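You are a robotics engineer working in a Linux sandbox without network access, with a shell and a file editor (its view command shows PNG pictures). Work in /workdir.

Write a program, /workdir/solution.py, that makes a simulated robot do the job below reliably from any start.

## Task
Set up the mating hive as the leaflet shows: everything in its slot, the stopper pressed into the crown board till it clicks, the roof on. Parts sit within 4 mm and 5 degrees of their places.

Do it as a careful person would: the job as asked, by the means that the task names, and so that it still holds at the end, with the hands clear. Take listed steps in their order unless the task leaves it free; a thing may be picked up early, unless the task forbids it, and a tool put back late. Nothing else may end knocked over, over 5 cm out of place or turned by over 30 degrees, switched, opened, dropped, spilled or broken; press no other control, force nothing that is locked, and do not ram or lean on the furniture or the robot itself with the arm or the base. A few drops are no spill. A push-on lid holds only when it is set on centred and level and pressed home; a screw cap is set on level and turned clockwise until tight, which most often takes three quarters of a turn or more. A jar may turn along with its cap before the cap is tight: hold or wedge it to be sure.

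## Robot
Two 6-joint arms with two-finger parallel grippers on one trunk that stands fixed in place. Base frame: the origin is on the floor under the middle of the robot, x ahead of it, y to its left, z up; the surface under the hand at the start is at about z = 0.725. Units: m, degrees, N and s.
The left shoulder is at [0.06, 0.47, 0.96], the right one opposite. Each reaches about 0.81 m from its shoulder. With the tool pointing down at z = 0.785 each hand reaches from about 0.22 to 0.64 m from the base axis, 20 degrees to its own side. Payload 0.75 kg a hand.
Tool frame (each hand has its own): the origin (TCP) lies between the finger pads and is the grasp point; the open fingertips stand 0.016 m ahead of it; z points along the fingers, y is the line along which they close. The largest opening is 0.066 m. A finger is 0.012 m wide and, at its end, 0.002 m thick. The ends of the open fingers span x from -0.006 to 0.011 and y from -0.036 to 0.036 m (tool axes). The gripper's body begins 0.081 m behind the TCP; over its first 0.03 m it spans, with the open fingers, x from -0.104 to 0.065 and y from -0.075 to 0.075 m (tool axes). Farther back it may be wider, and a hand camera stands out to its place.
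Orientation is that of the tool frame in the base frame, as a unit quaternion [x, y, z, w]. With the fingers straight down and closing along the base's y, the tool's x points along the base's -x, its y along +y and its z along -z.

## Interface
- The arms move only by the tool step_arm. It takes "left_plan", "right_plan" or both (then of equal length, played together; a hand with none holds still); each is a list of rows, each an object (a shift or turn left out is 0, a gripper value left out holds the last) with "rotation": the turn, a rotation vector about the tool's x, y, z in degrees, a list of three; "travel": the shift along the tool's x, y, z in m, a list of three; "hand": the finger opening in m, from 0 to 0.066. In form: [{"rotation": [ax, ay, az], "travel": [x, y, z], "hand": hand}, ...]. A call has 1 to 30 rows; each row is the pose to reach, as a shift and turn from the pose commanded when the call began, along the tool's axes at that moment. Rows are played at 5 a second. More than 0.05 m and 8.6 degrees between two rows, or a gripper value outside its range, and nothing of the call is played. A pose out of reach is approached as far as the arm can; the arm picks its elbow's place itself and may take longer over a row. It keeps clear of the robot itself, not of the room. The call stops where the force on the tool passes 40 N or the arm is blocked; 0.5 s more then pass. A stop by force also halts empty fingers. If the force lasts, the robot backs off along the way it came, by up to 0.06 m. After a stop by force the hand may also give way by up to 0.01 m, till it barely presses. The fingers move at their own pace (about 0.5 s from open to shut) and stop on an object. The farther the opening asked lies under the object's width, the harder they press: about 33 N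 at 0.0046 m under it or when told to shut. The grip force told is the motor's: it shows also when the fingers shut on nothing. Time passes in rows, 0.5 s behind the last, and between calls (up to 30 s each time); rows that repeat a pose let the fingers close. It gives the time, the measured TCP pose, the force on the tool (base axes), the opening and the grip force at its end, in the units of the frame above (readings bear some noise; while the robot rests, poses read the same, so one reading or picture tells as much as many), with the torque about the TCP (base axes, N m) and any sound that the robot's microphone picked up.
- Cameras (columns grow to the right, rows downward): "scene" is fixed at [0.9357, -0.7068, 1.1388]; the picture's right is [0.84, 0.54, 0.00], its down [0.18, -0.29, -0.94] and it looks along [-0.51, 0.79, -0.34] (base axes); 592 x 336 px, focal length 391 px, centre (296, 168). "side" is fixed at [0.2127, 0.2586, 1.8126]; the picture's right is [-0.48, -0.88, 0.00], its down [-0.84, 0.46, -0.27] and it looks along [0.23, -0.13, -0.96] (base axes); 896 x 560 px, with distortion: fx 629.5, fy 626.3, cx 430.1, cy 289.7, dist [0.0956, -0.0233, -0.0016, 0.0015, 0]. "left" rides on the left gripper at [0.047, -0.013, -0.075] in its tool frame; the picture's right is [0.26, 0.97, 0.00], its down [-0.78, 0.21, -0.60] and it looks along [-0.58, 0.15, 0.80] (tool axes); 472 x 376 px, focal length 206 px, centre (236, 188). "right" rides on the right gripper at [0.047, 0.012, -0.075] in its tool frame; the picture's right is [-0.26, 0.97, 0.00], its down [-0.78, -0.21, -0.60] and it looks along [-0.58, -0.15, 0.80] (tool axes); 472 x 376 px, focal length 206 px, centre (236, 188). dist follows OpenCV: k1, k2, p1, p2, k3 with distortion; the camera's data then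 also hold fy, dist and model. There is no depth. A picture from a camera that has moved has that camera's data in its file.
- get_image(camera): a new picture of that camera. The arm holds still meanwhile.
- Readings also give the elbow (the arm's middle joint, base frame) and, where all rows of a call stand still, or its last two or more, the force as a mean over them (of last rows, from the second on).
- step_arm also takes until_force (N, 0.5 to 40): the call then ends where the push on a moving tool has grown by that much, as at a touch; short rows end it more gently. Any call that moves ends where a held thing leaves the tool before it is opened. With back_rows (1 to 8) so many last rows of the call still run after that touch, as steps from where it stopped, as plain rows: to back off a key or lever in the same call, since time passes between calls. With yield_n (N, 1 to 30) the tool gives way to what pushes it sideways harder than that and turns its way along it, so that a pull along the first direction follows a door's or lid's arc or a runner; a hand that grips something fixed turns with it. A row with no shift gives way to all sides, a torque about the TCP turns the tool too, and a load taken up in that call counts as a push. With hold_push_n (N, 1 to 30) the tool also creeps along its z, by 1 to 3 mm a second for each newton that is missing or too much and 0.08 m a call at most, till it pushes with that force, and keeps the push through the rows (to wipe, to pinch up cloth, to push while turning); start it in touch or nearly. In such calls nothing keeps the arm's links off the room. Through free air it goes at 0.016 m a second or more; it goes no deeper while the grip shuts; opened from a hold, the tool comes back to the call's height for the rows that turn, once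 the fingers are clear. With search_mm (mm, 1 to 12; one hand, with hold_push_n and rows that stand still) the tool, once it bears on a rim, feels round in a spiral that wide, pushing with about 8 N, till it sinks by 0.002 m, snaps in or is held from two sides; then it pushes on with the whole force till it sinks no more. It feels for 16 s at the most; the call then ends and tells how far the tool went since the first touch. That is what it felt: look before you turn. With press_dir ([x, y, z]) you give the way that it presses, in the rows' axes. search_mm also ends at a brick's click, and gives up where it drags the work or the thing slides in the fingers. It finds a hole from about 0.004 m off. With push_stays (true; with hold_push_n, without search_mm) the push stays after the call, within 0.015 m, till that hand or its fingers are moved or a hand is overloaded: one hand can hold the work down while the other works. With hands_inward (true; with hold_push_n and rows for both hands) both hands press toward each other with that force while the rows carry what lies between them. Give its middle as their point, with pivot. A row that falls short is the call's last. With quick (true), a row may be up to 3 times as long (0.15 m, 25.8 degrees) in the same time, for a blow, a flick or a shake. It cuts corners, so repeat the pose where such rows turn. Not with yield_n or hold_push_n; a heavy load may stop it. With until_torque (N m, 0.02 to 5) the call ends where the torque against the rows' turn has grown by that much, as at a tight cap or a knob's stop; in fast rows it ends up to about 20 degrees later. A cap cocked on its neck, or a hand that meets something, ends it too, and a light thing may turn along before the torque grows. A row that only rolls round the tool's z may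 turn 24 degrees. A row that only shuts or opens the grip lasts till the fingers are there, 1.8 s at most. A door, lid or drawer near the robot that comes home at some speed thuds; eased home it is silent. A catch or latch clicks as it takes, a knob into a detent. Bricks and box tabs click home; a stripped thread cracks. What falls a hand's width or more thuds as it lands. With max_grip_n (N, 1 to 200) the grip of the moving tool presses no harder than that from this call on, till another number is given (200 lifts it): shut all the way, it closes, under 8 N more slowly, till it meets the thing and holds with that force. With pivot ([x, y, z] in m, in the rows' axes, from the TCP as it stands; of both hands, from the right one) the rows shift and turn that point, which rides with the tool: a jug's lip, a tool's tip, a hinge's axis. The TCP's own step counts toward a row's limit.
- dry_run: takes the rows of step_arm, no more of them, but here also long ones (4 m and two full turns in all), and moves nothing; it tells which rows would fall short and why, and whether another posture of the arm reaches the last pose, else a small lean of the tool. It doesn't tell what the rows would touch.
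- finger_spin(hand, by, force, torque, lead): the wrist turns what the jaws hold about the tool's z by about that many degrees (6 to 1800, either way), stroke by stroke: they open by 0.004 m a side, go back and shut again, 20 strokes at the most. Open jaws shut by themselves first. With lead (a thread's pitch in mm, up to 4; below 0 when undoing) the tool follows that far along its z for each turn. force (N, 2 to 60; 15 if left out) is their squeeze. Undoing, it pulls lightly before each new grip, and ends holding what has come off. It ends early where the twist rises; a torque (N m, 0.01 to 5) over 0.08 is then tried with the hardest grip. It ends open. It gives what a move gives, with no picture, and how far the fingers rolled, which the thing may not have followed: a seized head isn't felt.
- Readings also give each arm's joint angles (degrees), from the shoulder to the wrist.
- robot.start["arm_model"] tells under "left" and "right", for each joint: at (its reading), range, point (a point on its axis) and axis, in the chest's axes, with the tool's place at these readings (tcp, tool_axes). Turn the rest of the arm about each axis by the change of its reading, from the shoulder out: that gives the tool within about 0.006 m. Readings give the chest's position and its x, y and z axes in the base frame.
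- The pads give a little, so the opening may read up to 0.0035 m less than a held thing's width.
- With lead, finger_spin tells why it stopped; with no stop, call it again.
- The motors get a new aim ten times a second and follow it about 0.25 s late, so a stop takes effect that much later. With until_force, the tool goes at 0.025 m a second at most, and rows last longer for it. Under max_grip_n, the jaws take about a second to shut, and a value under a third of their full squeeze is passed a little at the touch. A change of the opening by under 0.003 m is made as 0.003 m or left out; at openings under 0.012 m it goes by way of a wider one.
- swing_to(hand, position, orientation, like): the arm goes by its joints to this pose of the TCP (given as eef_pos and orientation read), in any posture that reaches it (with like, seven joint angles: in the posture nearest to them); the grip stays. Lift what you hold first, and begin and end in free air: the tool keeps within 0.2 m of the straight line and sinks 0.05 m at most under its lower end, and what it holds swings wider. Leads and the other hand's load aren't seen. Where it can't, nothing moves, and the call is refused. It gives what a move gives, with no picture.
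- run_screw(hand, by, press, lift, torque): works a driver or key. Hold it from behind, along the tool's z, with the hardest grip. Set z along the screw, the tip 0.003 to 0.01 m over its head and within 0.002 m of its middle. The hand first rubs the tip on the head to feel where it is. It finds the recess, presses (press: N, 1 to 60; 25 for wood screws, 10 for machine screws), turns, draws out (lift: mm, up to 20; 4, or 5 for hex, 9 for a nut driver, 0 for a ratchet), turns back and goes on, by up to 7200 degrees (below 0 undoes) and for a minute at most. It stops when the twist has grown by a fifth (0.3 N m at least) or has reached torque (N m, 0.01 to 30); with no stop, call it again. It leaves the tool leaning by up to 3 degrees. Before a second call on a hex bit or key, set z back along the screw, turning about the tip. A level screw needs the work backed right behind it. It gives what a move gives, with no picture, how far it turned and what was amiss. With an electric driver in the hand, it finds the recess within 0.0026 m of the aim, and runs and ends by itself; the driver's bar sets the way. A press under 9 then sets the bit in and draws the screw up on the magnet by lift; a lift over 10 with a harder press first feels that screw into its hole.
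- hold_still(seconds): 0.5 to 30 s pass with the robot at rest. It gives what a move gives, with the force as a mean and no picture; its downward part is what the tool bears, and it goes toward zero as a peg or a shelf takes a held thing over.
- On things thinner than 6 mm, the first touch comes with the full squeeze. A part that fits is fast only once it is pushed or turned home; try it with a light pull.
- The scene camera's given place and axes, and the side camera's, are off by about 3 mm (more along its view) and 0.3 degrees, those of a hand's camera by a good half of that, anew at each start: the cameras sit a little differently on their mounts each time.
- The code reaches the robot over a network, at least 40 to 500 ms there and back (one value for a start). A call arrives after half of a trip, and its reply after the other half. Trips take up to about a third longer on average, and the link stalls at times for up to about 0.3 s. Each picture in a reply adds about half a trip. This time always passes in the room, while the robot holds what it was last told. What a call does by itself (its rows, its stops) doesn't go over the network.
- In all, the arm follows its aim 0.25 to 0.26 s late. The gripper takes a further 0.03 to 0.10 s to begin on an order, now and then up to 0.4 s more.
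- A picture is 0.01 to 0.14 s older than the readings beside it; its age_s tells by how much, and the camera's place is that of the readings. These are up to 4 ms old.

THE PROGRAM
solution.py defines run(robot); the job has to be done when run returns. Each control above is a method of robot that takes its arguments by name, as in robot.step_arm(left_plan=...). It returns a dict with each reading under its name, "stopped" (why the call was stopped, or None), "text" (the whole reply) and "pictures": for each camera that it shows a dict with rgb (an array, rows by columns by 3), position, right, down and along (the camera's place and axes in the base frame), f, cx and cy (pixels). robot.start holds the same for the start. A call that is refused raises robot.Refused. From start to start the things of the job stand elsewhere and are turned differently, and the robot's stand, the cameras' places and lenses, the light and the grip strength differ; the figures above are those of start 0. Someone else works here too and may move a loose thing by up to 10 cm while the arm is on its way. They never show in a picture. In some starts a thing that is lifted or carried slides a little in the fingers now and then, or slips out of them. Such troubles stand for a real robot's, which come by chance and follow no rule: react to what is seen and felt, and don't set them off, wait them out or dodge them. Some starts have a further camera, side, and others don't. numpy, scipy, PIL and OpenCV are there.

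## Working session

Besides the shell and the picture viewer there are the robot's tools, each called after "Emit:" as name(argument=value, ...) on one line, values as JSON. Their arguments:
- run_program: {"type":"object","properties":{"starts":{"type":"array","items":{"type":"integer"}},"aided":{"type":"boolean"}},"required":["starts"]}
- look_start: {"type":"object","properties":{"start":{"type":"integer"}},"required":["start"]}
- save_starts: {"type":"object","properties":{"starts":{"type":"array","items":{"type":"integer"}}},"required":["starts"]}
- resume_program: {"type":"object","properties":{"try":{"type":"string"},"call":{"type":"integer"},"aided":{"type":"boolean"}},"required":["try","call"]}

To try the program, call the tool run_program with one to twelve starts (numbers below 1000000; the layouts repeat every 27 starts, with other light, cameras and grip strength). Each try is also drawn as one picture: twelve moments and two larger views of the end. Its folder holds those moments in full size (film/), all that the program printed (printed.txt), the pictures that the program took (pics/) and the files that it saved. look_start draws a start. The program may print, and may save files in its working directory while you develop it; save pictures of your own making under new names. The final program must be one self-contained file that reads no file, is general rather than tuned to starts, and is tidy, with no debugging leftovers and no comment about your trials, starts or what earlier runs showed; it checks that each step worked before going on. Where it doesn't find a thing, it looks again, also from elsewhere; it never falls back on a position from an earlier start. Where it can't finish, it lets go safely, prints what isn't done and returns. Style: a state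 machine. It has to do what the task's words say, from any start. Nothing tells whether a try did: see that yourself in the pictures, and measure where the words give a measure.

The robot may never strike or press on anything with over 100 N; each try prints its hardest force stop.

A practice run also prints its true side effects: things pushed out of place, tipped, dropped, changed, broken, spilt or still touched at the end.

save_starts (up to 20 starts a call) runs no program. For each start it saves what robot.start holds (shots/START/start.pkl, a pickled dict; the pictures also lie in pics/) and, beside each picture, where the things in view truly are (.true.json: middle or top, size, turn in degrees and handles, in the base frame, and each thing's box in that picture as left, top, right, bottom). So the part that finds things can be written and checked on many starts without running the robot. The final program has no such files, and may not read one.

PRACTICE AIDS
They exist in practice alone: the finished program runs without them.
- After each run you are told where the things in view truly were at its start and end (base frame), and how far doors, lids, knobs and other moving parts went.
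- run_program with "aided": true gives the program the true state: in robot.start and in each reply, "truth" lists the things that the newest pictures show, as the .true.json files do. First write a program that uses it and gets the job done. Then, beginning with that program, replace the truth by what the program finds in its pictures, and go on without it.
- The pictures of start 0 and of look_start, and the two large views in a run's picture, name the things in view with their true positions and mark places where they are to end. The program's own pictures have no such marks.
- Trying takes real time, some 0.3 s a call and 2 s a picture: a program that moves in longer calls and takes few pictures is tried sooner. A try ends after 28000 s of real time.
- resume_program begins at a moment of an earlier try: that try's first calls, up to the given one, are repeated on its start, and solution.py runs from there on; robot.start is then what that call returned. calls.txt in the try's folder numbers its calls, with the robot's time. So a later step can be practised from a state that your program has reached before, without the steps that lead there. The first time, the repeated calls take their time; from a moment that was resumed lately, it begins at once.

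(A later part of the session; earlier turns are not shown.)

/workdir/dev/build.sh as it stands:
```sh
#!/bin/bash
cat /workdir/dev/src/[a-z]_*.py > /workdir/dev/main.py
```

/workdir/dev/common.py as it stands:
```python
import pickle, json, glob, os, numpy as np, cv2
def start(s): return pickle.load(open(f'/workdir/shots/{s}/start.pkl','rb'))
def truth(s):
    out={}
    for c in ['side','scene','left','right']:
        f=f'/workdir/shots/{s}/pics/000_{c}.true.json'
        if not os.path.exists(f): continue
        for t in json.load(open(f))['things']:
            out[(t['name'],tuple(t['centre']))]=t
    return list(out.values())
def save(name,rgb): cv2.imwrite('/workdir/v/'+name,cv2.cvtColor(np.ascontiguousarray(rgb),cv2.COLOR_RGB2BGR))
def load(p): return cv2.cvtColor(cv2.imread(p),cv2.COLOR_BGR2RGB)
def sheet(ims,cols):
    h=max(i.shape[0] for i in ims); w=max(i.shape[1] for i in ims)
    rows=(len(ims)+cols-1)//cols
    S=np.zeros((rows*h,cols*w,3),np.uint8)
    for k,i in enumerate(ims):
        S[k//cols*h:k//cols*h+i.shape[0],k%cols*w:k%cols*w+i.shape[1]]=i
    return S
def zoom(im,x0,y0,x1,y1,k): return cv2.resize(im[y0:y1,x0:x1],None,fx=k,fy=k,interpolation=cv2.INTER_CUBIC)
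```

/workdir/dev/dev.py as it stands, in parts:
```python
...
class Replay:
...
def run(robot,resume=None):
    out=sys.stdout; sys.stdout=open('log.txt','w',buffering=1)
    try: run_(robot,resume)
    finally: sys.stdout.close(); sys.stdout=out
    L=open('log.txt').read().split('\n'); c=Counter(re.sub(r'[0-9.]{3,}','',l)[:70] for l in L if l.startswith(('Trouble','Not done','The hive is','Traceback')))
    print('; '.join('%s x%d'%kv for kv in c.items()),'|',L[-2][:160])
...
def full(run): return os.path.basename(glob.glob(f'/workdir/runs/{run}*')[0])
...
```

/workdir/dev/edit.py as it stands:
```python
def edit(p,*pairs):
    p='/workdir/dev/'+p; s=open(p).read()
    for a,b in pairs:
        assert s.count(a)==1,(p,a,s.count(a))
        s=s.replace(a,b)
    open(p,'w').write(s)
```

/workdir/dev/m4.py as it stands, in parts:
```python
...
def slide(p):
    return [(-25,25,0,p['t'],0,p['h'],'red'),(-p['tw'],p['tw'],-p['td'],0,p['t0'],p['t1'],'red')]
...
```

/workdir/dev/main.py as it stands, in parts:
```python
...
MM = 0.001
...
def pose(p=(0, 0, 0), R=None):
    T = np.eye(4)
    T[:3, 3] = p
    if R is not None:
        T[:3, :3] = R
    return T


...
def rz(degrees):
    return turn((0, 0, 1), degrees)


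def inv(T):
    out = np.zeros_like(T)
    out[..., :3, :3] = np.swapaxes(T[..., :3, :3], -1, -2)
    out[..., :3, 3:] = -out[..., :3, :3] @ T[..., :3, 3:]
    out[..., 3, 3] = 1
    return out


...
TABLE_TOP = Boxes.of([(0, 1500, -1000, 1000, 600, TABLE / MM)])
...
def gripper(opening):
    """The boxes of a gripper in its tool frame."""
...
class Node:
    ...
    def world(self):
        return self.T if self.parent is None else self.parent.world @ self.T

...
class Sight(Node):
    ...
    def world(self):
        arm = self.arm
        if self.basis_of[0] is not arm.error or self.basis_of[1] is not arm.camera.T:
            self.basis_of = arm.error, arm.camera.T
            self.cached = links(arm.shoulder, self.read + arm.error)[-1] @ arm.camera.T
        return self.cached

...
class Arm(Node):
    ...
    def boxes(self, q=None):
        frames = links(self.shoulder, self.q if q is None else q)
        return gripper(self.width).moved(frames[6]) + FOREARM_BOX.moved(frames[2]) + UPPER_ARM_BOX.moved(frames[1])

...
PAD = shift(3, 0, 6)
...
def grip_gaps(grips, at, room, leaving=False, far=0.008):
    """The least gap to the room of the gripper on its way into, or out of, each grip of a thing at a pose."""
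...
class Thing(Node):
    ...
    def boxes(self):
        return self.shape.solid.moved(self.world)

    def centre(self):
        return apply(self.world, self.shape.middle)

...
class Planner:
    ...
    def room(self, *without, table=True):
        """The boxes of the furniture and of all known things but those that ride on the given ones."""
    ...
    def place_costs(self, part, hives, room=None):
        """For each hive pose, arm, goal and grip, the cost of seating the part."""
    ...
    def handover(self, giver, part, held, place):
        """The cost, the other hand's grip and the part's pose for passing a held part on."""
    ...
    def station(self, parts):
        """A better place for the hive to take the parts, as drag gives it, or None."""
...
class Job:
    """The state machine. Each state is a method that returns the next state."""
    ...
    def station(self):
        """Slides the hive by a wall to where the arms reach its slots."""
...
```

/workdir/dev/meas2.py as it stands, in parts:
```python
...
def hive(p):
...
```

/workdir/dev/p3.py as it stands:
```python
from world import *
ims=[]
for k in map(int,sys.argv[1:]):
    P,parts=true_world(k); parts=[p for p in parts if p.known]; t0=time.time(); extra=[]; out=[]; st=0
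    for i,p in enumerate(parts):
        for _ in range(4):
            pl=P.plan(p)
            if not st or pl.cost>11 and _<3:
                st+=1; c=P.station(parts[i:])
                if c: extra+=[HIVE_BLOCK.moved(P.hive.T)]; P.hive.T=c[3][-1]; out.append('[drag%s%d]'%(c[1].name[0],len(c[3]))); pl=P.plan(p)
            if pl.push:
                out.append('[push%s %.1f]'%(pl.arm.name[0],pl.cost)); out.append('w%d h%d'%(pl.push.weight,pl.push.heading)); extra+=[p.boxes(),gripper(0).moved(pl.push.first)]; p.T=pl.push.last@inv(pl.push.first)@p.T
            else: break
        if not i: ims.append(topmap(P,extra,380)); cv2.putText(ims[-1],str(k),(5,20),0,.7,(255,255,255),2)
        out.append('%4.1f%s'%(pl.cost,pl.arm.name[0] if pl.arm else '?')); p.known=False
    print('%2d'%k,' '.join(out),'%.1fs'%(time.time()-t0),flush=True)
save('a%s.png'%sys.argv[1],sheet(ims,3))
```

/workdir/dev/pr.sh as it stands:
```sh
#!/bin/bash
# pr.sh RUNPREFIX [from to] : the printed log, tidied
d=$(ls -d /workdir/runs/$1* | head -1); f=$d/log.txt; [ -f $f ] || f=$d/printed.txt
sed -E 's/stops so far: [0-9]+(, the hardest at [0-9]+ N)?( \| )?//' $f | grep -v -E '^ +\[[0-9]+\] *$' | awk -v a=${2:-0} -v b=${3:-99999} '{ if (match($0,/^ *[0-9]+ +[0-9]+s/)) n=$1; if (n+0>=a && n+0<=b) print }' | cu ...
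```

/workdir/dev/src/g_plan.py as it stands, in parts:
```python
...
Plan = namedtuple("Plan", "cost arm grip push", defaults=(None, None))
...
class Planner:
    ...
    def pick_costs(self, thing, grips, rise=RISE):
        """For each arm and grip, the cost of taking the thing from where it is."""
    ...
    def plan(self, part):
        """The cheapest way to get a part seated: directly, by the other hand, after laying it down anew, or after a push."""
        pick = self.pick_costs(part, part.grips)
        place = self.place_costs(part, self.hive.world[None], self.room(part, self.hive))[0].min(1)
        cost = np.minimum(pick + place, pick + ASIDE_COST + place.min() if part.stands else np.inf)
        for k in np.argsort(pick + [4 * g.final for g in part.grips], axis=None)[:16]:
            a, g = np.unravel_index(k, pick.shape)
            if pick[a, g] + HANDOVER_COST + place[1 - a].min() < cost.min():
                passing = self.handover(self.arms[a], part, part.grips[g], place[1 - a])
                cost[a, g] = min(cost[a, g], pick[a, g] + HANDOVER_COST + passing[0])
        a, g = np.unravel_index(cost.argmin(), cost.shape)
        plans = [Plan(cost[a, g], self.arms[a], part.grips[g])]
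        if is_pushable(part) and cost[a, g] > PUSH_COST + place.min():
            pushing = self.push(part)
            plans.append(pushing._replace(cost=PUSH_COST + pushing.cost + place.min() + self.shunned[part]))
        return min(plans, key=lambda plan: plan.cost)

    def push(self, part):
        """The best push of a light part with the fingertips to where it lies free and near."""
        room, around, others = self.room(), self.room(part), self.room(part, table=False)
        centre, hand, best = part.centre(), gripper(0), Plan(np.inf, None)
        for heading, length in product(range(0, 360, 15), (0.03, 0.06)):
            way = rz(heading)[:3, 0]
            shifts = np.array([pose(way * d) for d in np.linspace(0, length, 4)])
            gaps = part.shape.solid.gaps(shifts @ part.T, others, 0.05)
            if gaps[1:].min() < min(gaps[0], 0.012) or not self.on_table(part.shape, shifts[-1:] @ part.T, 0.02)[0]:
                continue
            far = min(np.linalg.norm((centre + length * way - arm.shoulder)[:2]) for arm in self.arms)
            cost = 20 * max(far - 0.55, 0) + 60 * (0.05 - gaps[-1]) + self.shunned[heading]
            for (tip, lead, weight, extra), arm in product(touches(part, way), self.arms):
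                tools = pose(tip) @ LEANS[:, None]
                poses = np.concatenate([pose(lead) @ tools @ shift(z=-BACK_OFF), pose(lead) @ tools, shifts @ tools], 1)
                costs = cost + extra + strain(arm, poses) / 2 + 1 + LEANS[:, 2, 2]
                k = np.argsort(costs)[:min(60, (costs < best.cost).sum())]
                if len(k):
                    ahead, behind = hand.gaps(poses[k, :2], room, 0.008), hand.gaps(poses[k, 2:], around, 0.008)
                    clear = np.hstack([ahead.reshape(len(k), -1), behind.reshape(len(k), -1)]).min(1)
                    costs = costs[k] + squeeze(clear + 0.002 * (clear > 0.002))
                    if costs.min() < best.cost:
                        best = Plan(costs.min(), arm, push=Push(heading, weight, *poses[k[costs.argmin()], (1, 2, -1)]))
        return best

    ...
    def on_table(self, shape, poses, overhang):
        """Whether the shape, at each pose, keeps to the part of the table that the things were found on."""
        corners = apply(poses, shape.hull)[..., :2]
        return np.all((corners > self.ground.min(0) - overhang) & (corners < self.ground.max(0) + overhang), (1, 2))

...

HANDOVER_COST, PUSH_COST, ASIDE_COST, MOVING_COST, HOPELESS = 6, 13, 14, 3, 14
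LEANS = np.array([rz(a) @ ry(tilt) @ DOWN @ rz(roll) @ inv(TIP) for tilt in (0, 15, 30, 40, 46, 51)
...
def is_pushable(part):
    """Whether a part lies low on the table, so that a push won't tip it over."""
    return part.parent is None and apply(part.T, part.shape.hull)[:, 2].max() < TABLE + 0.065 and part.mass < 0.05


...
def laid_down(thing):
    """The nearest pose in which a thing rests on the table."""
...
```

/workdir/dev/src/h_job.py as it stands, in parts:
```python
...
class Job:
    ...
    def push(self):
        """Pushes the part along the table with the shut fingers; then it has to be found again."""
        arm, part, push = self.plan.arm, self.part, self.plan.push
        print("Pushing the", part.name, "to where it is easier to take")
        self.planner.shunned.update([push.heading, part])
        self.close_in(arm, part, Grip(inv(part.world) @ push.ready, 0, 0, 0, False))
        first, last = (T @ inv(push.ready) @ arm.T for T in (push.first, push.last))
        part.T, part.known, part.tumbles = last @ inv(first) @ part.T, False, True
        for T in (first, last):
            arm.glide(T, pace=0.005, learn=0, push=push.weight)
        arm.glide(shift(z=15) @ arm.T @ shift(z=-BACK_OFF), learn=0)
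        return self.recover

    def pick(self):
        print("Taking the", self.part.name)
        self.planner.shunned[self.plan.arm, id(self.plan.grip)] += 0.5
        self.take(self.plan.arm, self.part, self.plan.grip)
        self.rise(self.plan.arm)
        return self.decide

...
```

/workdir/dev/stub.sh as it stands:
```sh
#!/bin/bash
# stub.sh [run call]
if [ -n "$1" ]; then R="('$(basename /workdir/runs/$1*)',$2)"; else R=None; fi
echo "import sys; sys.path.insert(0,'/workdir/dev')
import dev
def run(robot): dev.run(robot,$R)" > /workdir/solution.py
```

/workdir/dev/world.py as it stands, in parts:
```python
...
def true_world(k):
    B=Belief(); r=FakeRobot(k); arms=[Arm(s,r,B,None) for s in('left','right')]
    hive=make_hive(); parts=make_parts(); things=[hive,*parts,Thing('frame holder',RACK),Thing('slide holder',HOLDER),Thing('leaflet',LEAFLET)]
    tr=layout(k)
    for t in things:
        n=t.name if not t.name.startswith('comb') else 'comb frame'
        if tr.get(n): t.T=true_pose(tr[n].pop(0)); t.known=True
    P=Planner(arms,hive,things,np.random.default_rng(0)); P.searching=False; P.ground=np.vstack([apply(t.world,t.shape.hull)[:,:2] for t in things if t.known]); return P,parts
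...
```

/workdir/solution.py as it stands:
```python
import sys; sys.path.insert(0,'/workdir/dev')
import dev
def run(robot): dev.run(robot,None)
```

View /workdir/dev/../v/a5.png

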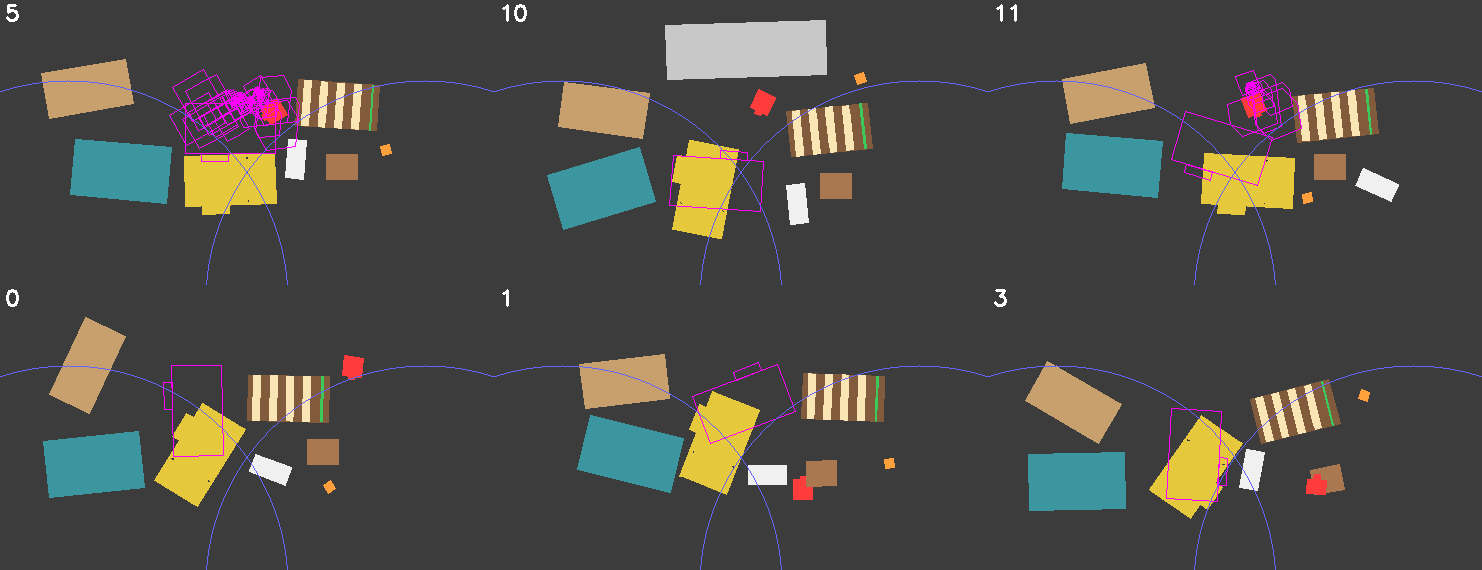

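```bash
cd /workdir/dev; cat > /tmp/e.py <<'E'
import sys; sys.path.insert(0,'/workdir/dev')
from edit import edit
edit('src/g_plan.py',
("""        if is_pushable(part) and cost[a, g] > PUSH_COST + place.min():
            pushing = self.push(part)
            plans.append(pushing._replace(cost=PUSH_COST + pushing.cost + place.min() + self.shunned[part]))
""","""        least = PUSH_COST + place.min() + self.shunned[part]
        if is_pushable(part) and cost[a, g] > least + 2:
            pushing = self.push(part)
            plans.append(pushing._replace(cost=least + pushing.cost))
"""),
("""        centre, hand, best = part.centre(), gripper(0), Plan(np.inf, None)
        for heading, length in product(range(0, 360, 15), (0.03, 0.06)):
            way = rz(heading)[:3, 0]
            shifts = np.array([pose(way * d) for d in np.linspace(0, length, 4)])
            gaps = part.shape.solid.gaps(shifts @ part.T, others, 0.05)
            if gaps[1:].min() < min(gaps[0], 0.012) or not self.on_table(part.shape, shifts[-1:] @ part.T, 0.02)[0]:
                continue
            far = min(np.linalg.norm((centre + length * way - arm.shoulder)[:2]) for arm in self.arms)
            cost = 20 * max(far - 0.55, 0) + 60 * (0.05 - gaps[-1]) + self.shunned[heading]
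""","""        start, hand, best = part.T, gripper(0), Plan(np.inf, None)
        grips = [g for g, gap in zip(part.grips, grip_gaps(part.grips, laid_down(part), TABLE_TOP)) if gap > MM]
        for heading, length in product(range(0, 360, 15), (0.03, 0.06, 0.09)):
            way = rz(heading)[:3, 0]
            shifts = np.array([pose(way * d) for d in np.linspace(0, length, 5)])
            gaps = part.shape.solid.gaps(shifts @ start, others, 0.05)
            if gaps[1:].min() < min(gaps[0], 0.012) or not self.on_table(part.shape, shifts[-1:] @ start, 0.02)[0]:
                continue
            part.T = shifts[-1] @ laid_down(part)
            far = min(np.linalg.norm((part.centre() - arm.shoulder)[:2]) for arm in self.arms)
            cost = min(self.pick_costs(part, grips[::len(grips) // 100 + 1]).min(), 8 + 40 * max(far - 0.5, 0))
            cost += 30 * (0.05 - gaps[-1]) + 10 * length + self.shunned[heading]
            part.T = start
"""),
("HANDOVER_COST, PUSH_COST, ASIDE_COST, MOVING_COST, HOPELESS = 6, 13, 14, 3, 14","HANDOVER_COST, PUSH_COST, ASIDE_COST, MOVING_COST, HOPELESS = 6, 11, 14, 3, 14"))
edit('src/h_job.py',
("""        self.planner.shunned.update([push.heading, part])
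""","""        self.planner.shunned[push.heading] += 1
        self.planner.shunned[part] = max(self.planner.shunned[part], 0) + 1
"""),
("""        self.planner.shunned[self.plan.arm, id(self.plan.grip)] += 0.5
""","""        self.planner.shunned[self.plan.arm, id(self.plan.grip)] += 0.5
        self.planner.shunned[self.part] -= 2
"""))
E
python3 /tmp/e.py; ./build.sh; python3 p3.py 5 10 11 4 13 14
```

```text
 5 [dragl18] [pushr 16.6] w5 h120 [pushl 13.8] w0 h240 [pushl 14.6] w5 h90  8.2l  0.0r  0.0r  0.6r  0.2r  3.5r  8.3r  0.0l  0.1r  0.0l 48.1s
10 [dragl31] 10.9r  0.2r  1.0l  0.4r  0.4r  0.5r  2.8r  0.0l  0.4r  0.0l 37.6s
11 [dragl15] [pushr 15.4] w5 h225 [pushr 15.6] w5 h120 [pushr 15.0] w5 h270  9.9r  0.0r  0.0r  0.0r  0.0r  0.2r  2.3r  0.0l  0.4r  0.1l 47.5s
 4 [dragl39] [pushr 17.0] w0 h75  9.6r  0.0r  0.0r  0.0r  0.0r  0.1r  1.3r  0.0l  0.0r  0.0l 20.0s
13 [dragl32] 12.3r  0.0r  0.0r  0.0r  0.0r  0.1r  1.3r  0.0l  0.1r  0.0l 21.7s
14 [dragr13]  7.7r  0.0r  0.0r  0.1r  0.1r  0.2r  1.5r  1.0l  0.1r  0.0l 9.4s
```

View /workdir/v/a5.png

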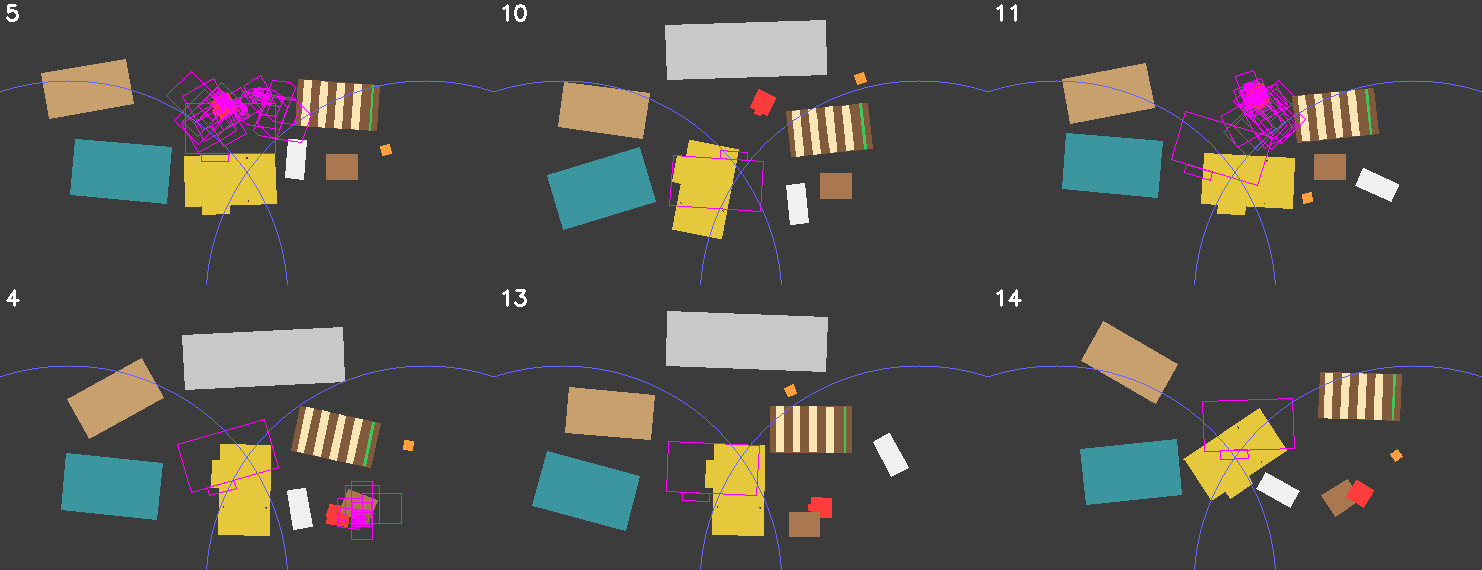

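```bash
cd /workdir/dev; cat > p4.py <<'E'
from world import *
k=int(sys.argv[1]); P,parts=true_world(k); parts=[p for p in parts if p.known]; p=parts[0]
c=P.station(parts); P.hive.T=c[3][-1]
print('laid',(laid_down(p)-p.T).round(4)[:3,3])
for _ in range(4):
    pick=P.pick_costs(p,p.grips); place=P.place_costs(p,P.hive.world[None],P.room(p,P.hive))[0].min(1)
    print('centre',p.centre(),'finite',np.isfinite(pick).sum(1),'min',pick.min(1),'place',place.min(1))
    for kk in np.argsort(pick,axis=None)[:6]:
        a,g=np.unravel_index(kk,pick.shape)
        if np.isfinite(pick[a,g]): G=p.grips[g]; print('  ',a,g,'%.1f'%pick[a,g],'w %.0f'%(G.width*1000),'cost %.1f'%G.cost,'hand',P.handover(P.arms[a],p,G,place[1-a])[0])
    pl=P.plan(p); print(pl.cost,pl.push and (pl.arm.name,pl.push.heading,pl.push.weight,np.linalg.norm((pl.push.last-pl.push.first)[:3,3])))
    if not pl.push: break
    p.T=pl.push.last@inv(pl.push.first)@p.T
E
python3 p4.py 11 & python3 p4.py 5 > /tmp/o5; wait; cat /tmp/o5
```

```text
laid [-0.  0.  0.]
centre [ 0.63 -0.04  0.73] finite [ 0 12] min [ inf 3.63] place [0. 0.]
   1 1201 3.6 w 50 cost 3.6 hand inf
   1 801 4.0 w 50 cost 2.7 hand inf
   1 1372 5.6 w 53 cost 3.6 hand inf
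   1 1231 5.9 w 51 cost 5.3 hand inf
   1 1232 6.8 w 51 cost 4.6 hand inf
   1 1041 7.0 w 54 cost 5.3 hand inf
15.370356238514884 ('right', 225, 5, np.float64(0.030000000000000027))
centre [ 0.61 -0.06  0.73] finite [ 0 17] min [ inf 1.92] place [0. 0.]
   1 802 1.9 w 50 cost 1.9 hand inf
   1 1202 2.8 w 50 cost 2.8 hand inf
   1 423 3.9 w 50 cost 2.7 hand inf
   1 1290 4.2 w 53 cost 3.6 hand inf
   1 424 4.2 w 50 cost 1.9 hand inf
   1 1262 4.8 w 51 cost 4.6 hand inf
15.558394303733671 ('right', 120, 5, np.float64(0.030000000000000016))
centre [ 0.59 -0.03  0.73] finite [ 0 15] min [ inf 2.49] place [0. 0.]
   1 802 2.5 w 50 cost 1.9 hand inf
   1 982 3.1 w 53 cost 2.7 hand inf
   1 1372 3.6 w 53 cost 3.6 hand inf
   1 1202 4.5 w 50 cost 2.8 hand inf
   1 1232 4.8 w 51 cost 4.6 hand inf
   1 1042 5.3 w 54 cost 4.5 hand inf
14.954318563830983 ('right', 270, 5, np.float64(0.029999999999999992))
centre [ 0.59 -0.06  0.73] finite [ 0 22] min [ inf 1.89] place [0. 0.]
   1 802 1.9 w 50 cost 1.9 hand inf
   1 1203 2.7 w 50 cost 2.1 hand 1.2021779116289115
   1 424 2.9 w 50 cost 1.9 hand inf
   1 892 3.3 w 53 cost 2.7 hand inf
   1 1202 3.7 w 50 cost 2.8 hand inf
   1 983 4.1 w 53 cost 2.1 hand 1.2021779116289115
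9.854359167112182 None
laid [0. 0. 0.]
centre [ 0.61 -0.02  0.73] finite [2 0] min [8.44  inf] place [0. 0.]
   0 1230 8.4 w 51 cost 6.3 hand inf
   0 1397 9.8 w 54 cost 6.2 hand inf
16.570753489960452 ('right', 120, 5, np.float64(0.059999999999999984))
centre [0.58 0.03 0.73] finite [62  0] min [1.89  inf] place [0. 0.]
   0 797 1.9 w 50 cost 1.9 hand inf
   0 802 1.9 w 50 cost 1.9 hand inf
   0 801 2.7 w 50 cost 2.7 hand inf
   0 1197 2.8 w 50 cost 2.8 hand inf
   0 1202 2.8 w 50 cost 2.8 hand inf
   0 982 3.1 w 53 cost 2.7 hand inf
13.756142020968094 ('left', 240, 0, np.float64(0.029999999999999975))
centre [0.57 0.   0.73] finite [32  0] min [2.14  inf] place [0. 0.]
   0 802 2.1 w 50 cost 1.9 hand inf
   0 1202 2.9 w 50 cost 2.8 hand inf
   0 891 3.9 w 53 cost 3.5 hand inf
   0 1285 4.1 w 53 cost 3.6 hand inf
   0 1289 4.4 w 53 cost 4.4 hand inf
   0 1290 4.6 w 53 cost 3.6 hand inf
14.585825440590197 ('left', 90, 5, np.float64(0.060000000000000005))
centre [0.57 0.06 0.73] finite [90  0] min [1.25  inf] place [0. 0.]
   0 803 1.2 w 50 cost 1.2 hand 0.9322611983911491
   0 796 1.2 w 50 cost 1.2 hand inf
   0 802 1.9 w 50 cost 1.9 hand inf
   0 797 1.9 w 50 cost 1.9 hand inf
   0 418 2.1 w 50 cost 1.2 hand inf
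   0 1203 2.1 w 50 cost 2.1 hand 0.9322611983911491
8.181150087280038 None
```

```bash
cd /workdir/dev; sed -i 's/= 6, 11, 14, 3, 14/= 6, 16, 13, 3, 14/' src/g_plan.py; ./build.sh; (python3 p3.py 5 4 > /tmp/o5 &) ; python3 p3.py 11 10; sleep 5; cat /tmp/o5; ./stub.sh
```

```text
11 [dragl15] 16.6r  0.0r  0.0r  0.0r  0.0r  0.2r  2.3r  0.0l  0.4r  0.1l 15.0s
10 [dragl31] 10.9r  0.2r  1.0l  0.4r  0.4r  0.5r  2.8r  0.0l  0.4r  0.0l 34.5s
 5 [dragl18] 21.4l  0.0r  0.0r  0.6r  0.2r  3.5r  8.3r  0.0l  0.1r  0.0l 17.0s
 4 [dragl39] 19.7r  0.0r  0.0r  0.0r  0.0r  0.1r  1.3r  0.0l  0.0r  0.0l 26.0s
```

Emit:
run_program(starts=[5,11,10], aided=true)

```text
start 5: the program ran to its end; ended at 468 s after 118 calls; force stops 0; side effects: none; picture: runs/030_start5/film.png
truly, at the start (base frame, m): mating hive middle [0.501, 0.044, 0.784], turned -90.0 degrees; fondant feeder middle [0.431, -0.129, 0.773], turned -94.0 degrees; comb frame middle [0.579, -0.156, 0.781], turned -94.0 degrees; comb frame middle [0.575, -0.2, 0.781], turned -94.0 degrees; comb frame middle [0.572, -0.244, 0.781], turned -94.0 degrees; comb frame middle [0.569, -0.288, 0.781], turned -94.0 degrees; queen excluder middle [0.566, -0.328, 0.786], turned -94.0 degrees; entrance slide middle [0.617, -0.029, 0.73], turned -148.0 degrees; crown board middle [0.617, 0.42, 0.736], turned -80.0 degrees; hive roof middle [0.398, 0.332, 0.758], turned -95.0 degrees; stopper middle [0.455, -0.366, 0.736], turned -75.0 degrees; slide holder middle [0.41, -0.25, 0.741], turned 0.0 degrees; frame holder middle [0.573, -0.239, 0.738], turned -94.0 degrees
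truly, at the end (base frame, m): mating hive middle [0.442, -0.002, 0.784], turned 173.0 degrees; fondant feeder middle [0.431, -0.129, 0.773], turned -94.0 degrees; comb frame middle [0.579, -0.156, 0.781], turned -94.0 degrees; comb frame middle [0.575, -0.2, 0.781], turned -94.0 degrees; comb frame middle [0.572, -0.244, 0.781], turned -94.0 degrees; comb frame middle [0.569, -0.288, 0.781], turned -94.0 degrees; queen excluder middle [0.566, -0.328, 0.786], turned -94.0 degrees; entrance slide middle [0.617, -0.029, 0.73], turned -148.0 degrees; crown board middle [0.617, 0.42, 0.736], turned -80.0 degrees; hive roof middle [0.398, 0.332, 0.758], turned -95.0 degrees; stopper middle [0.455, -0.366, 0.736], turned -75.0 degrees; slide holder middle [0.41, -0.25, 0.741], turned 0.0 degrees
Trouble: no way to take the entrance slide x16; Not done: entrance slide, queen excluder, fondant feeder, comb frame 1 x1 |  118   468s END placed [] real 478s

start 11: the program ran to its end; ended at 1276 s after 657 calls; force stops 0; side effects: none; picture: runs/030_start11/film.png
truly, at the start (base frame, m): mating hive middle [0.448, 0.038, 0.784], turned -107.0 degrees; fondant feeder middle [0.363, -0.374, 0.773], turned 156.0 degrees; comb frame middle [0.539, -0.181, 0.781], turned -84.0 degrees; comb frame middle [0.543, -0.225, 0.781], turned -84.0 degrees; comb frame middle [0.548, -0.269, 0.781], turned -84.0 degrees; comb frame middle [0.552, -0.312, 0.781], turned -84.0 degrees; queen excluder middle [0.556, -0.352, 0.786], turned -84.0 degrees; entrance slide middle [0.635, -0.033, 0.73], turned -70.0 degrees; crown board middle [0.604, 0.334, 0.736], turned 101.0 degrees; hive roof middle [0.415, 0.323, 0.758], turned -95.0 degrees; stopper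 middle [0.329, -0.191, 0.736], turned 101.0 degrees; slide holder middle [0.41, -0.25, 0.741], turned 0.0 degrees; frame holder middle [0.547, -0.264, 0.738], turned -84.0 degrees
truly, at the end (base frame, m): mating hive middle [0.422, -0.04, 0.784], turned -62.0 degrees; fondant feeder middle [0.469, -0.105, 0.785], turned -62.0 degrees; comb frame middle [0.425, -0.021, 0.793], turned -62.0 degrees; comb frame middle [0.441, -0.053, 0.793], turned -62.0 degrees; comb frame middle [0.409, 0.009, 0.793], turned 118.0 degrees; comb frame middle [0.393, 0.041, 0.793], turned -62.0 degrees; queen excluder middle [0.452, -0.076, 0.786], turned 118.0 degrees; entrance slide middle [0.344, -0.036, 0.765], turned -62.0 degrees; crown board middle [0.431, -0.036, 0.848], turned 118.0 degrees; hive roof middle [0.432, -0.035, 0.862], turned -62.0 degrees; stopper middle [0.431, -0.036, 0.848], turned 100.0 degrees; slide holder middle [0.41, -0.25, 0.741], turned 0.0 degrees; frame holder middle [0.548, -0.264, 0.738], turned -84.0 degrees
Trouble: the fingers met something on their way to the entrance slide x2; Trouble: no place to lay the entrance slide x1; Trouble: the right arm was stopped: stopped in row 9 (right hand): the x1; The hive is set up x1 |  657  1276s END placed ['slide', 'exclud', 'feeder', 'fr1', 'fr2', 'fr3', 'fr4', 'board', 'stoppe', 'roof'] real 924s

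start 10: the program ran to its end; ended at 1258 s after 667 calls; force stops 0; side effects: none; picture: runs/030_start10/film.png
truly, at the start (base frame, m): mating hive middle [0.378, 0.063, 0.784], turned 86.0 degrees; fondant feeder middle [0.313, -0.149, 0.773], turned -84.0 degrees; comb frame middle [0.499, -0.15, 0.781], turned -84.0 degrees; comb frame middle [0.504, -0.194, 0.781], turned -84.0 degrees; comb frame middle [0.509, -0.237, 0.781], turned -84.0 degrees; comb frame middle [0.513, -0.281, 0.781], turned -84.0 degrees; queen excluder middle [0.518, -0.321, 0.786], turned -84.0 degrees; entrance slide middle [0.582, -0.059, 0.73], turned -115.0 degrees; crown board middle [0.56, 0.361, 0.736], turned -98.0 degrees; hive roof middle [0.354, 0.367, 0.758], turned -73.0 degrees; stopper middle [0.644, -0.315, 0.736], turned 108.0 degrees; slide holder middle [0.36, -0.25, 0.741], turned 0.0 degrees; frame holder middle [0.508, -0.233, 0.738], turned -84.0 degrees
truly, at the end (base frame, m): mating hive middle [0.342, 0.074, 0.784], turned -176.0 degrees; fondant feeder middle [0.263, 0.058, 0.785], turned -176.0 degrees; comb frame middle [0.357, 0.065, 0.793], turned 4.0 degrees; comb frame middle [0.323, 0.063, 0.793], turned 4.0 degrees; comb frame middle [0.392, 0.066, 0.793], turned 4.0 degrees; comb frame middle [0.427, 0.069, 0.793], turned 4.0 degrees; queen excluder middle [0.297, 0.06, 0.786], turned -176.0 degrees; entrance slide middle [0.377, 0.144, 0.765], turned -176.0 degrees; crown board middle [0.342, 0.062, 0.848], turned 4.0 degrees; hive roof middle [0.342, 0.063, 0.862], turned 4.0 degrees; stopper middle [0.342, 0.062, 0.848], turned -131.0 degrees; slide holder middle [0.36, -0.25, 0.741], turned 0.0 degrees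; frame holder middle [0.508, -0.233, 0.738], turned -84.0 degrees
Trouble: no free way for the right arm x1; Trouble: the fingers met something on their way to the entrance slide x5; The hive is set up x1 |  667  1258s END placed ['slide', 'exclud', 'feeder', 'fr1', 'fr2', 'fr3', 'fr4', 'board', 'stoppe', 'roof'] real 941s
```

```bash
cd /workdir/dev; ./pr.sh 030_start5 25 62 170 | grep -v "spot" | head -40; echo; ./pr.sh 030_start11 40 170 150 | grep -v -E "match (l|r|rl|lr) (hive|roof|feeder|board|leafle|holder)" | head -70
```

```text
  26    87s match r hive 0.75/388 leafle 0.67/178 holder 0.63/172 board 0.72/61 feeder 0.73/11 fr1 0.90/158 fr2 0.68/139 fr3 0.72/159 fr4 0.61/53  1.2s hive[ 4. -0.  0.] 
  28    94s match l hive 0.73/502 leafle 0.50/109 exclud 0.25/17 fr1 0.77/179 fr2 0.77/123 fr3 0.84/106 fr4 0.79/91  0.9s hive[2. 1. 0.] y+1 t0/0 roof[ 4. -0. -0.] y+0 t0
  30   105s match r hive 0.61/401 roof 0.67/94 leafle 0.84/77 holder 0.56/92 board 0.66/26 feeder 0.75/46 holder 0.79/137 stoppe 0.76/8 exclud 0.67/17 fr1 0.75/114 fr2 0.
  30   105s ALL hive[ 2. -1.  0.] y+1 t0/0 roof[ 0. -4. -0.] y+0 t0/0 holder[ 4. -2.  0.] y+0 t0/0 board[-1. -1.  0.] y+0 t0/0 feeder[ 2. -1.  0.] y+0 t0/0 holder[ 3. -2.
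Sliding the hive within reach
  30   105s take left mating hive tilt 0 q [ -47.   58.   44.    0.   79. -138.] w 14.0
  32   140s match l hive 0.63/427  0.3s hive[ 1. -0.  0.] y+1 t0/0 feeder[ 1. -1.  0.] y+0 t0/0
  35   144s match l hive 0.54/295  0.2s hive[ 1. -0.  0.] y+1 t0/0
  37   148s    lower True [-0.   0.1  1. ] miss 0.4 F [0.1 0.6 1.9]
  38   150s    width 13.7
  40   153s match l hive 0.48/193  0.2s hive[ 2. -1. -1.] y+0 t0/0
  42   157s match l hive 0.52/198  0.3s hive[ 2. -0. -0.] y-0 t0/0
  44   161s match l hive 0.50/199  0.2s hive[ 2. -1. -0.] y+1 t0/0
  52   177s match l hive 0.66/696  0.4s hive[ 2. -0.  0.] y+1 t0/0
Trouble: no way to take the entrance slide
  54   189s match r hive 0.71/350 roof 0.65/175 leafle 0.85/81 holder 0.56/68 board 0.59/18 feeder 0.73/70 holder 0.81/140 exclud 0.65/3 fr1 0.67/61 fr2 0.68/111 fr3 0.74
  56   193s match l hive 0.57/495 roof 0.12/4 leafle 0.89/145 holder 0.74/86 board 0.69/72 feeder 0.51/4 fr1 0.58/36  0.9s hive[1. 1. 0.] y+1 t0/0 roof[-1. -3. -0.] y+1 t
Trouble: no way to take the entrance slide
  58   211s match r hive 0.71/337 roof 0.66/163 leafle 0.87/77 holder 0.53/67 board 0.58/17 feeder 0.73/71 holder 0.80/141 exclud 0.64/3 fr1 0.63/101 fr2 0.70/102 fr3 0.7
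  60   214s match l hive 0.59/437 roof 0.11/5 leafle 0.89/146 holder 0.74/88 board 0.68/72 feeder 0.57/13 fr1 0.62/47  0.9s hive[1. 1. 0.] y+1 t0/0 roof[-2. -3. -0.] y+0 
Trouble: no way to take the entrance slide
  62   233s match r hive 0.72/330 roof 0.66/169 leafle 0.87/77 holder 0.41/33 board 0.54/22 feeder 0.75/71 holder 0.78/143 exclud 0.57/3 fr1 0.64/102 fr2 0.70/108 fr3 0.6

Taking the entrance slide
  48   165s take right entrance slide tilt 46 q [ 42.  67.  49. -38.  26.  51.] w 50.0
  51   180s match r slide 0.47/55  0.1s slide[-3.  1.  1.] y+0 t64/64
  54   187s    lower True [0.8 0.2 0.6] miss 0.9 F [-4.9 -5.3  2.2]
  55   188s    width 48.8
  58   192s match r slide 0.63/51  0.1s slide[-4.  2. -0.] y-1 t63/63
Laying it where it is easier to take
  70   226s match r slide 0.42/100  0.1s slide[-4.  2.  1.] y-0 t64/64
Taking the entrance slide
  70   226s take right entrance slide tilt 12 q [   6.   32.  110.   18.   41. -135.] w 53.2
  74   236s match r slide 0.42/130  0.2s slide[-2.  1.  1.] y-0 t64/64
  79   245s    lower False [2.6 3.  3.8] miss 4.5 F [-2.4  1.1 15.7]
Trouble: the fingers met something on their way to the entrance slide
Taking the entrance slide
  82   252s take right entrance slide tilt 11 q [   6.   32.  110.   17.   41. -135.] w 53.2
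  86   258s match r slide 0.42/132  0.1s slide[-2.  2.  0.] y+0 t64/64
  90   266s    lower False [3.2 0.4 3.9] miss 3.8 F [ 1.4  0.4 14.1]
Trouble: the fingers met something on their way to the entrance slide
Taking the entrance slide
  93   273s take right entrance slide tilt 5 q [  10.   29.  113.    1.   32. -118.] w 53.2
  97   279s match r slide 0.45/173  0.1s slide[-2.  2.  1.] y+0 t64/64
 101   286s    lower True [1.7 0.5 2. ] miss 2.0 F [-5.9 -1.1  7.2]
 102   288s    width 51.0
 105   293s match r slide 0.56/129  0.2s slide[-2.  2.  0.] y-0 t65/65
Laying it where it is easier to take
Trouble: no place to lay the entrance slide
 107   295s match r slide 0.55/128  0.1s slide[-3.  2. -0.] y-0 t65/65
Laying it where it is easier to take
 118   325s match r slide 0.48/93  0.1s slide[-1.  1.  1.] y-0 t63/64
Taking the entrance slide
 118   325s take right entrance slide tilt 15 q [12. 37. 98. -3. 59. 12.] w 53.2
 122   335s match r slide 0.48/168  0.1s slide[-2.  1.  1.] y+0 t64/64
 125   341s    lower True [-0.2  0.2 -0.4] miss 0.3 F [1.5 0.2 2.2]
 126   342s    width 51.2
   [128] stopped in row 9 (right hand): the held thing left the tool; the commanded pose is now the measured one
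Trouble: the right arm was stopped: stopped in row 9 (right hand): the held thing left the tool; the commanded pose is now the measured one
 134   357s spot entrance slide 2 True 0.54/115 [ 0.51 -0.42  0.74] 7.5s slide[-3.  1.  1.] y-0 t90/90
Sliding the hive within reach
 134   357s take right mating hive tilt 0 q [ 60.  43.  72.   0.  65. 148.] w 14.0
 142   391s    lower True [-0.4  0.  -1.1] miss 0.6 F [0.3 0.6 1.1]
 143   393s    width 13.8
Taking the entrance slide
 153   410s take right entrance slide tilt 45 q [-11.  59.  68.  35.  84.  42.] w 16.0
 158   422s match r slide 0.40/165  0.1s slide[-2.  1.  1.] y-0 t90/90
 162   429s    lower True [ 0.7 -0.7  1.2] miss 1.2 F [ 0.4 -1.   7.9]
 163   430s    width 14.9
 166   435s match r slide 0.51/145  0.1s slide[-3.  0.  1.] y-1 t89/90
```

```bash
cd /workdir/dev; ./pr.sh 030_start10 50 200 150 | grep -E "take|lower|Trouble|Pushing|Laying|Passing|width|Sliding|match r slide" | head -60
```

```text
  52   178s take right entrance slide tilt 35 q [ 47.  70.  37. -34.  56.  78.] w 53.2
Trouble: no free way for the right arm
  56   199s take right entrance slide tilt 37 q [ 46.  66.  47. -36.  46.  93.] w 54.4
  60   213s match r slide 0.42/75  0.1s slide[11.  0.  1.] y-1 t64/64
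  62   216s    lower True [-0.1  0.7  1.5] miss 0.9 F [-7.2 -5.3  1.2]
  63   218s    width 47.5
  66   222s match r slide 0.49/85  0.1s slide[10. -2.  1.] y-3 t65/65
Laying it where it is easier to take
  77   246s match r slide 0.45/94  0.2s slide[10.  1.  1.] y-1 t64/64
  77   246s take right entrance slide tilt 5 q [42. 62. 46.  5. 71. 38.] w 53.2
  81   254s match r slide 0.49/154  0.1s slide[9. 0. 1.] y-0 t64/64
  86   263s    lower False [ 2.1 -0.5  5. ] miss 2.9 F [-3.6 -3.4 11.7]
Trouble: the fingers met something on their way to the entrance slide
  89   269s take right entrance slide tilt 5 q [  42.   60.   51.    5.   67. -142.] w 53.2
  94   281s match r slide 0.59/168  0.1s slide[ 8. -1.  1.] y-0 t64/64
  99   290s    lower False [1.6 2.4 4.5] miss 3.5 F [ 2.6  3.6 14.2]
Trouble: the fingers met something on their way to the entrance slide
 102   296s take right entrance slide tilt 5 q [  42.   60.   51.    5.   68. -142.] w 53.2
 106   303s match r slide 0.60/168  0.1s slide[ 8. -1.  1.] y-0 t64/64
 110   310s    lower False [1.8 1.5 4.1] miss 2.9 F [ 4.3  3.9 13.1]
Trouble: the fingers met something on their way to the entrance slide
 113   316s take right entrance slide tilt 2 q [42. 68. 36.  2. 78. 49.] w 50.0
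 118   330s match r slide 0.48/162  0.1s slide[ 9. -0.  1.] y-0 t64/64
 122   337s    lower False [1.  2.7 3.2] miss 3.2 F [8.  6.9 1. ]
Trouble: the fingers met something on their way to the entrance slide
Pushing the entrance slide to where it is easier to take
 130   354s match r slide 0.63/138  0.1s slide[ 9. -0.  1.] y+0 t64/64
 133   359s    lower True [-0.9 -0.1  0.3] miss 1.1 F [-6.7 -6.   1.9]
 143   383s take right entrance slide tilt 2 q [43. 61. 50.  2. 71. 48.] w 50.0
 148   405s match r slide 0.50/162  0.2s slide[10. -0.  1.] y-0 t64/64
 153   413s    lower False [1.3 1.6 2.4] miss 2.4 F [ 3.6  3.5 11.3]
Trouble: the fingers met something on their way to the entrance slide
 156   419s take right entrance slide tilt 2 q [  44.   59.   52.    1.   69. -131.] w 50.0
 161   431s match r slide 0.58/168  0.1s slide[ 9. -1.  1.] y-0 t64/64
 165   438s    lower True [0.5 1.6 2.2] miss 1.9 F [0.2 1.1 5.2]
 166   440s    width 48.8
 169   444s match r slide 0.75/148  0.1s slide[ 9. -1.  0.] y-1 t64/64
Passing it to the other hand
 170   451s take left entrance slide tilt 61 q [-44.  19.  85. -64.  48.  86.] w 16.0
 182   469s    lower True [-0.2  0.6 -1.6] miss 1.0 F [ 4.  -4.2 -0.1]
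 185   474s    width 14.9
 195   501s    lower True [-0.5 -0.5  0.3] miss 0.7 F [-2.3  1.2  1.7]
 200   507s    lower True [-0.  -0.3 -0.4] miss 0.6 F [-2.5  2.2  1.9]
```

```bash
cd /workdir/dev; cat > r1.py <<'E'
from dev import *
import dev
class X(Dev):
    def say(s,*a): pass
    def lower(s,arm,T,points,*a):
        ok=Job.lower(s,arm,T,points,*a)
        if s.part is s.slide and not arm.load:
            g=gripper(arm.width); rel=inv(s.slide.world)@T
            print(s.robot.n,ok,'planned gap table %.1f slide %.1f'%(g.gaps(T,TABLE_TOP)[0]*1000,g.gaps(T,s.slide.boxes())[0]*1000),'now table %.1f slide %.1f'%(g.gaps(arm.T,TABLE_TOP)[0]*1000,g.gaps(arm.T,s.slide.boxes())[0]*1000),'pad',((rel@PAD)[:3,3]*1000).round(0),'F',arm.force,'w',arm.width,'cam',(arm.camera.T[:3,3]*1000).round(1),flush=True)
        if s.robot.n>int(sys.argv[2]): raise SystemExit
        return ok
dev.overlay=lambda *a:None
os.makedirs('/tmp/rp'+sys.argv[1],exist_ok=True); os.chdir('/tmp/rp'+sys.argv[1]); out=sys.stdout
X(Replay(full(sys.argv[1]))).run()
E
(python3 r1.py 030_start10 160 2>&1 | grep -E "planned|diverged|Error" > /tmp/o1 &); python3 r1.py 030_start11 160 2>&1 | grep -E "planned|diverged|Error"; sleep 20; cat /tmp/o1
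```

```text
35 True planned gap table 40.0 slide 40.0 now table 40.0 slide 40.0 pad [-158.  -25.  232.] F [ 2.1 -1.7  1.1] w 0.034 cam [ 45.9 -12.2 -74.5]
54 True planned gap table 12.4 slide 8.0 now table 13.1 slide 7.9 pad [ 0.  3. 48.] F [-4.9 -5.3  2.2] w 0.066 cam [ 49.4  12.2 -78.1]
79 False planned gap table 5.2 slide 4.3 now table 8.5 slide 0.3 pad [-0.  3. 38.] F [-2.4  1.1 15.7] w 0.0638 cam [ 49.4  12.  -78.9]
90 False planned gap table 4.3 slide 4.3 now table 7.7 slide 1.8 pad [ 0.  3. 38.] F [ 1.4  0.4 14.1] w 0.0638 cam [ 49.4  12.  -78.6]
101 True planned gap table 9.8 slide 4.8 now table 11.6 slide 3.2 pad [ 0.  3. 48.] F [-5.9 -1.1  7.2] w 0.0638 cam [ 49.4  12.  -78.5]
125 True planned gap table 9.5 slide 5.8 now table 9.2 slide 6.1 pad [-0.  3. 48.] F [1.5 0.2 2.2] w 0.0658 cam [ 49.5  12.1 -78.6]
142 True planned gap table 40.0 slide 40.0 now table 40.0 slide 40.0 pad [  13.  -78. -422.] F [0.3 0.6 1.1] w 0.0339 cam [ 49.3  12.2 -79.3]
162 True planned gap table 2.6 slide 0.4 now table 3.2 slide 1.6 pad [ -0. -11.  48.] F [ 0.4 -1.   7.9] w 0.0267 cam [ 49.3  12.2 -79.3]
37 True planned gap table 40.0 slide 40.0 now table 40.0 slide 40.0 pad [-44. -26. 232.] F [ 6.6 -7.6 -1.9] w 0.034 cam [ 43.8 -12.4 -72.6]
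62 True planned gap table 2.6 slide 5.9 now table 4.0 slide 5.2 pad [-0.  3. 48.] F [-7.2 -5.3  1.2] w 0.0661 cam [ 50.3  11.4 -74. ]
86 False planned gap table 10.3 slide 5.9 now table 15.2 slide 5.9 pad [-0.  3. 48.] F [-3.6 -3.4 11.7] w 0.0661 cam [ 50.4  11.5 -74.7]
99 False planned gap table 9.9 slide 5.9 now table 14.3 slide 3.0 pad [-0.  2. 48.] F [ 2.6  3.6 14.2] w 0.0661 cam [ 50.5  11.3 -74.9]
110 False planned gap table 10.1 slide 5.9 now table 14.2 slide 3.9 pad [ 0.  2. 48.] F [ 4.3  3.9 13.1] w 0.0661 cam [ 50.5  11.3 -75. ]
122 False planned gap table 9.1 slide 8.0 now table 12.1 slide 5.1 pad [-0.  3. 38.] F [8.  6.9 1. ] w 0.0661 cam [ 50.4  11.2 -74.8]
133 True planned gap table 14.2 slide 14.9 now table 14.5 slide 14.7 pad [-18.  30.  -4.] F [-6.7 -6.   1.9] w 0.0 cam [ 50.4  11.2 -74.9]
153 False planned gap table 9.4 slide 8.0 now table 11.8 slide 6.3 pad [-0.  2. 38.] F [ 3.6  3.5 11.3] w 0.0661 cam [ 50.4  11.2 -74.9]
165 True planned gap table 8.9 slide 8.0 now table 11.1 slide 6.4 pad [-0.  2. 38.] F [0.2 1.1 5.2] w 0.0661 cam [ 50.4  11.1 -75. ]
```

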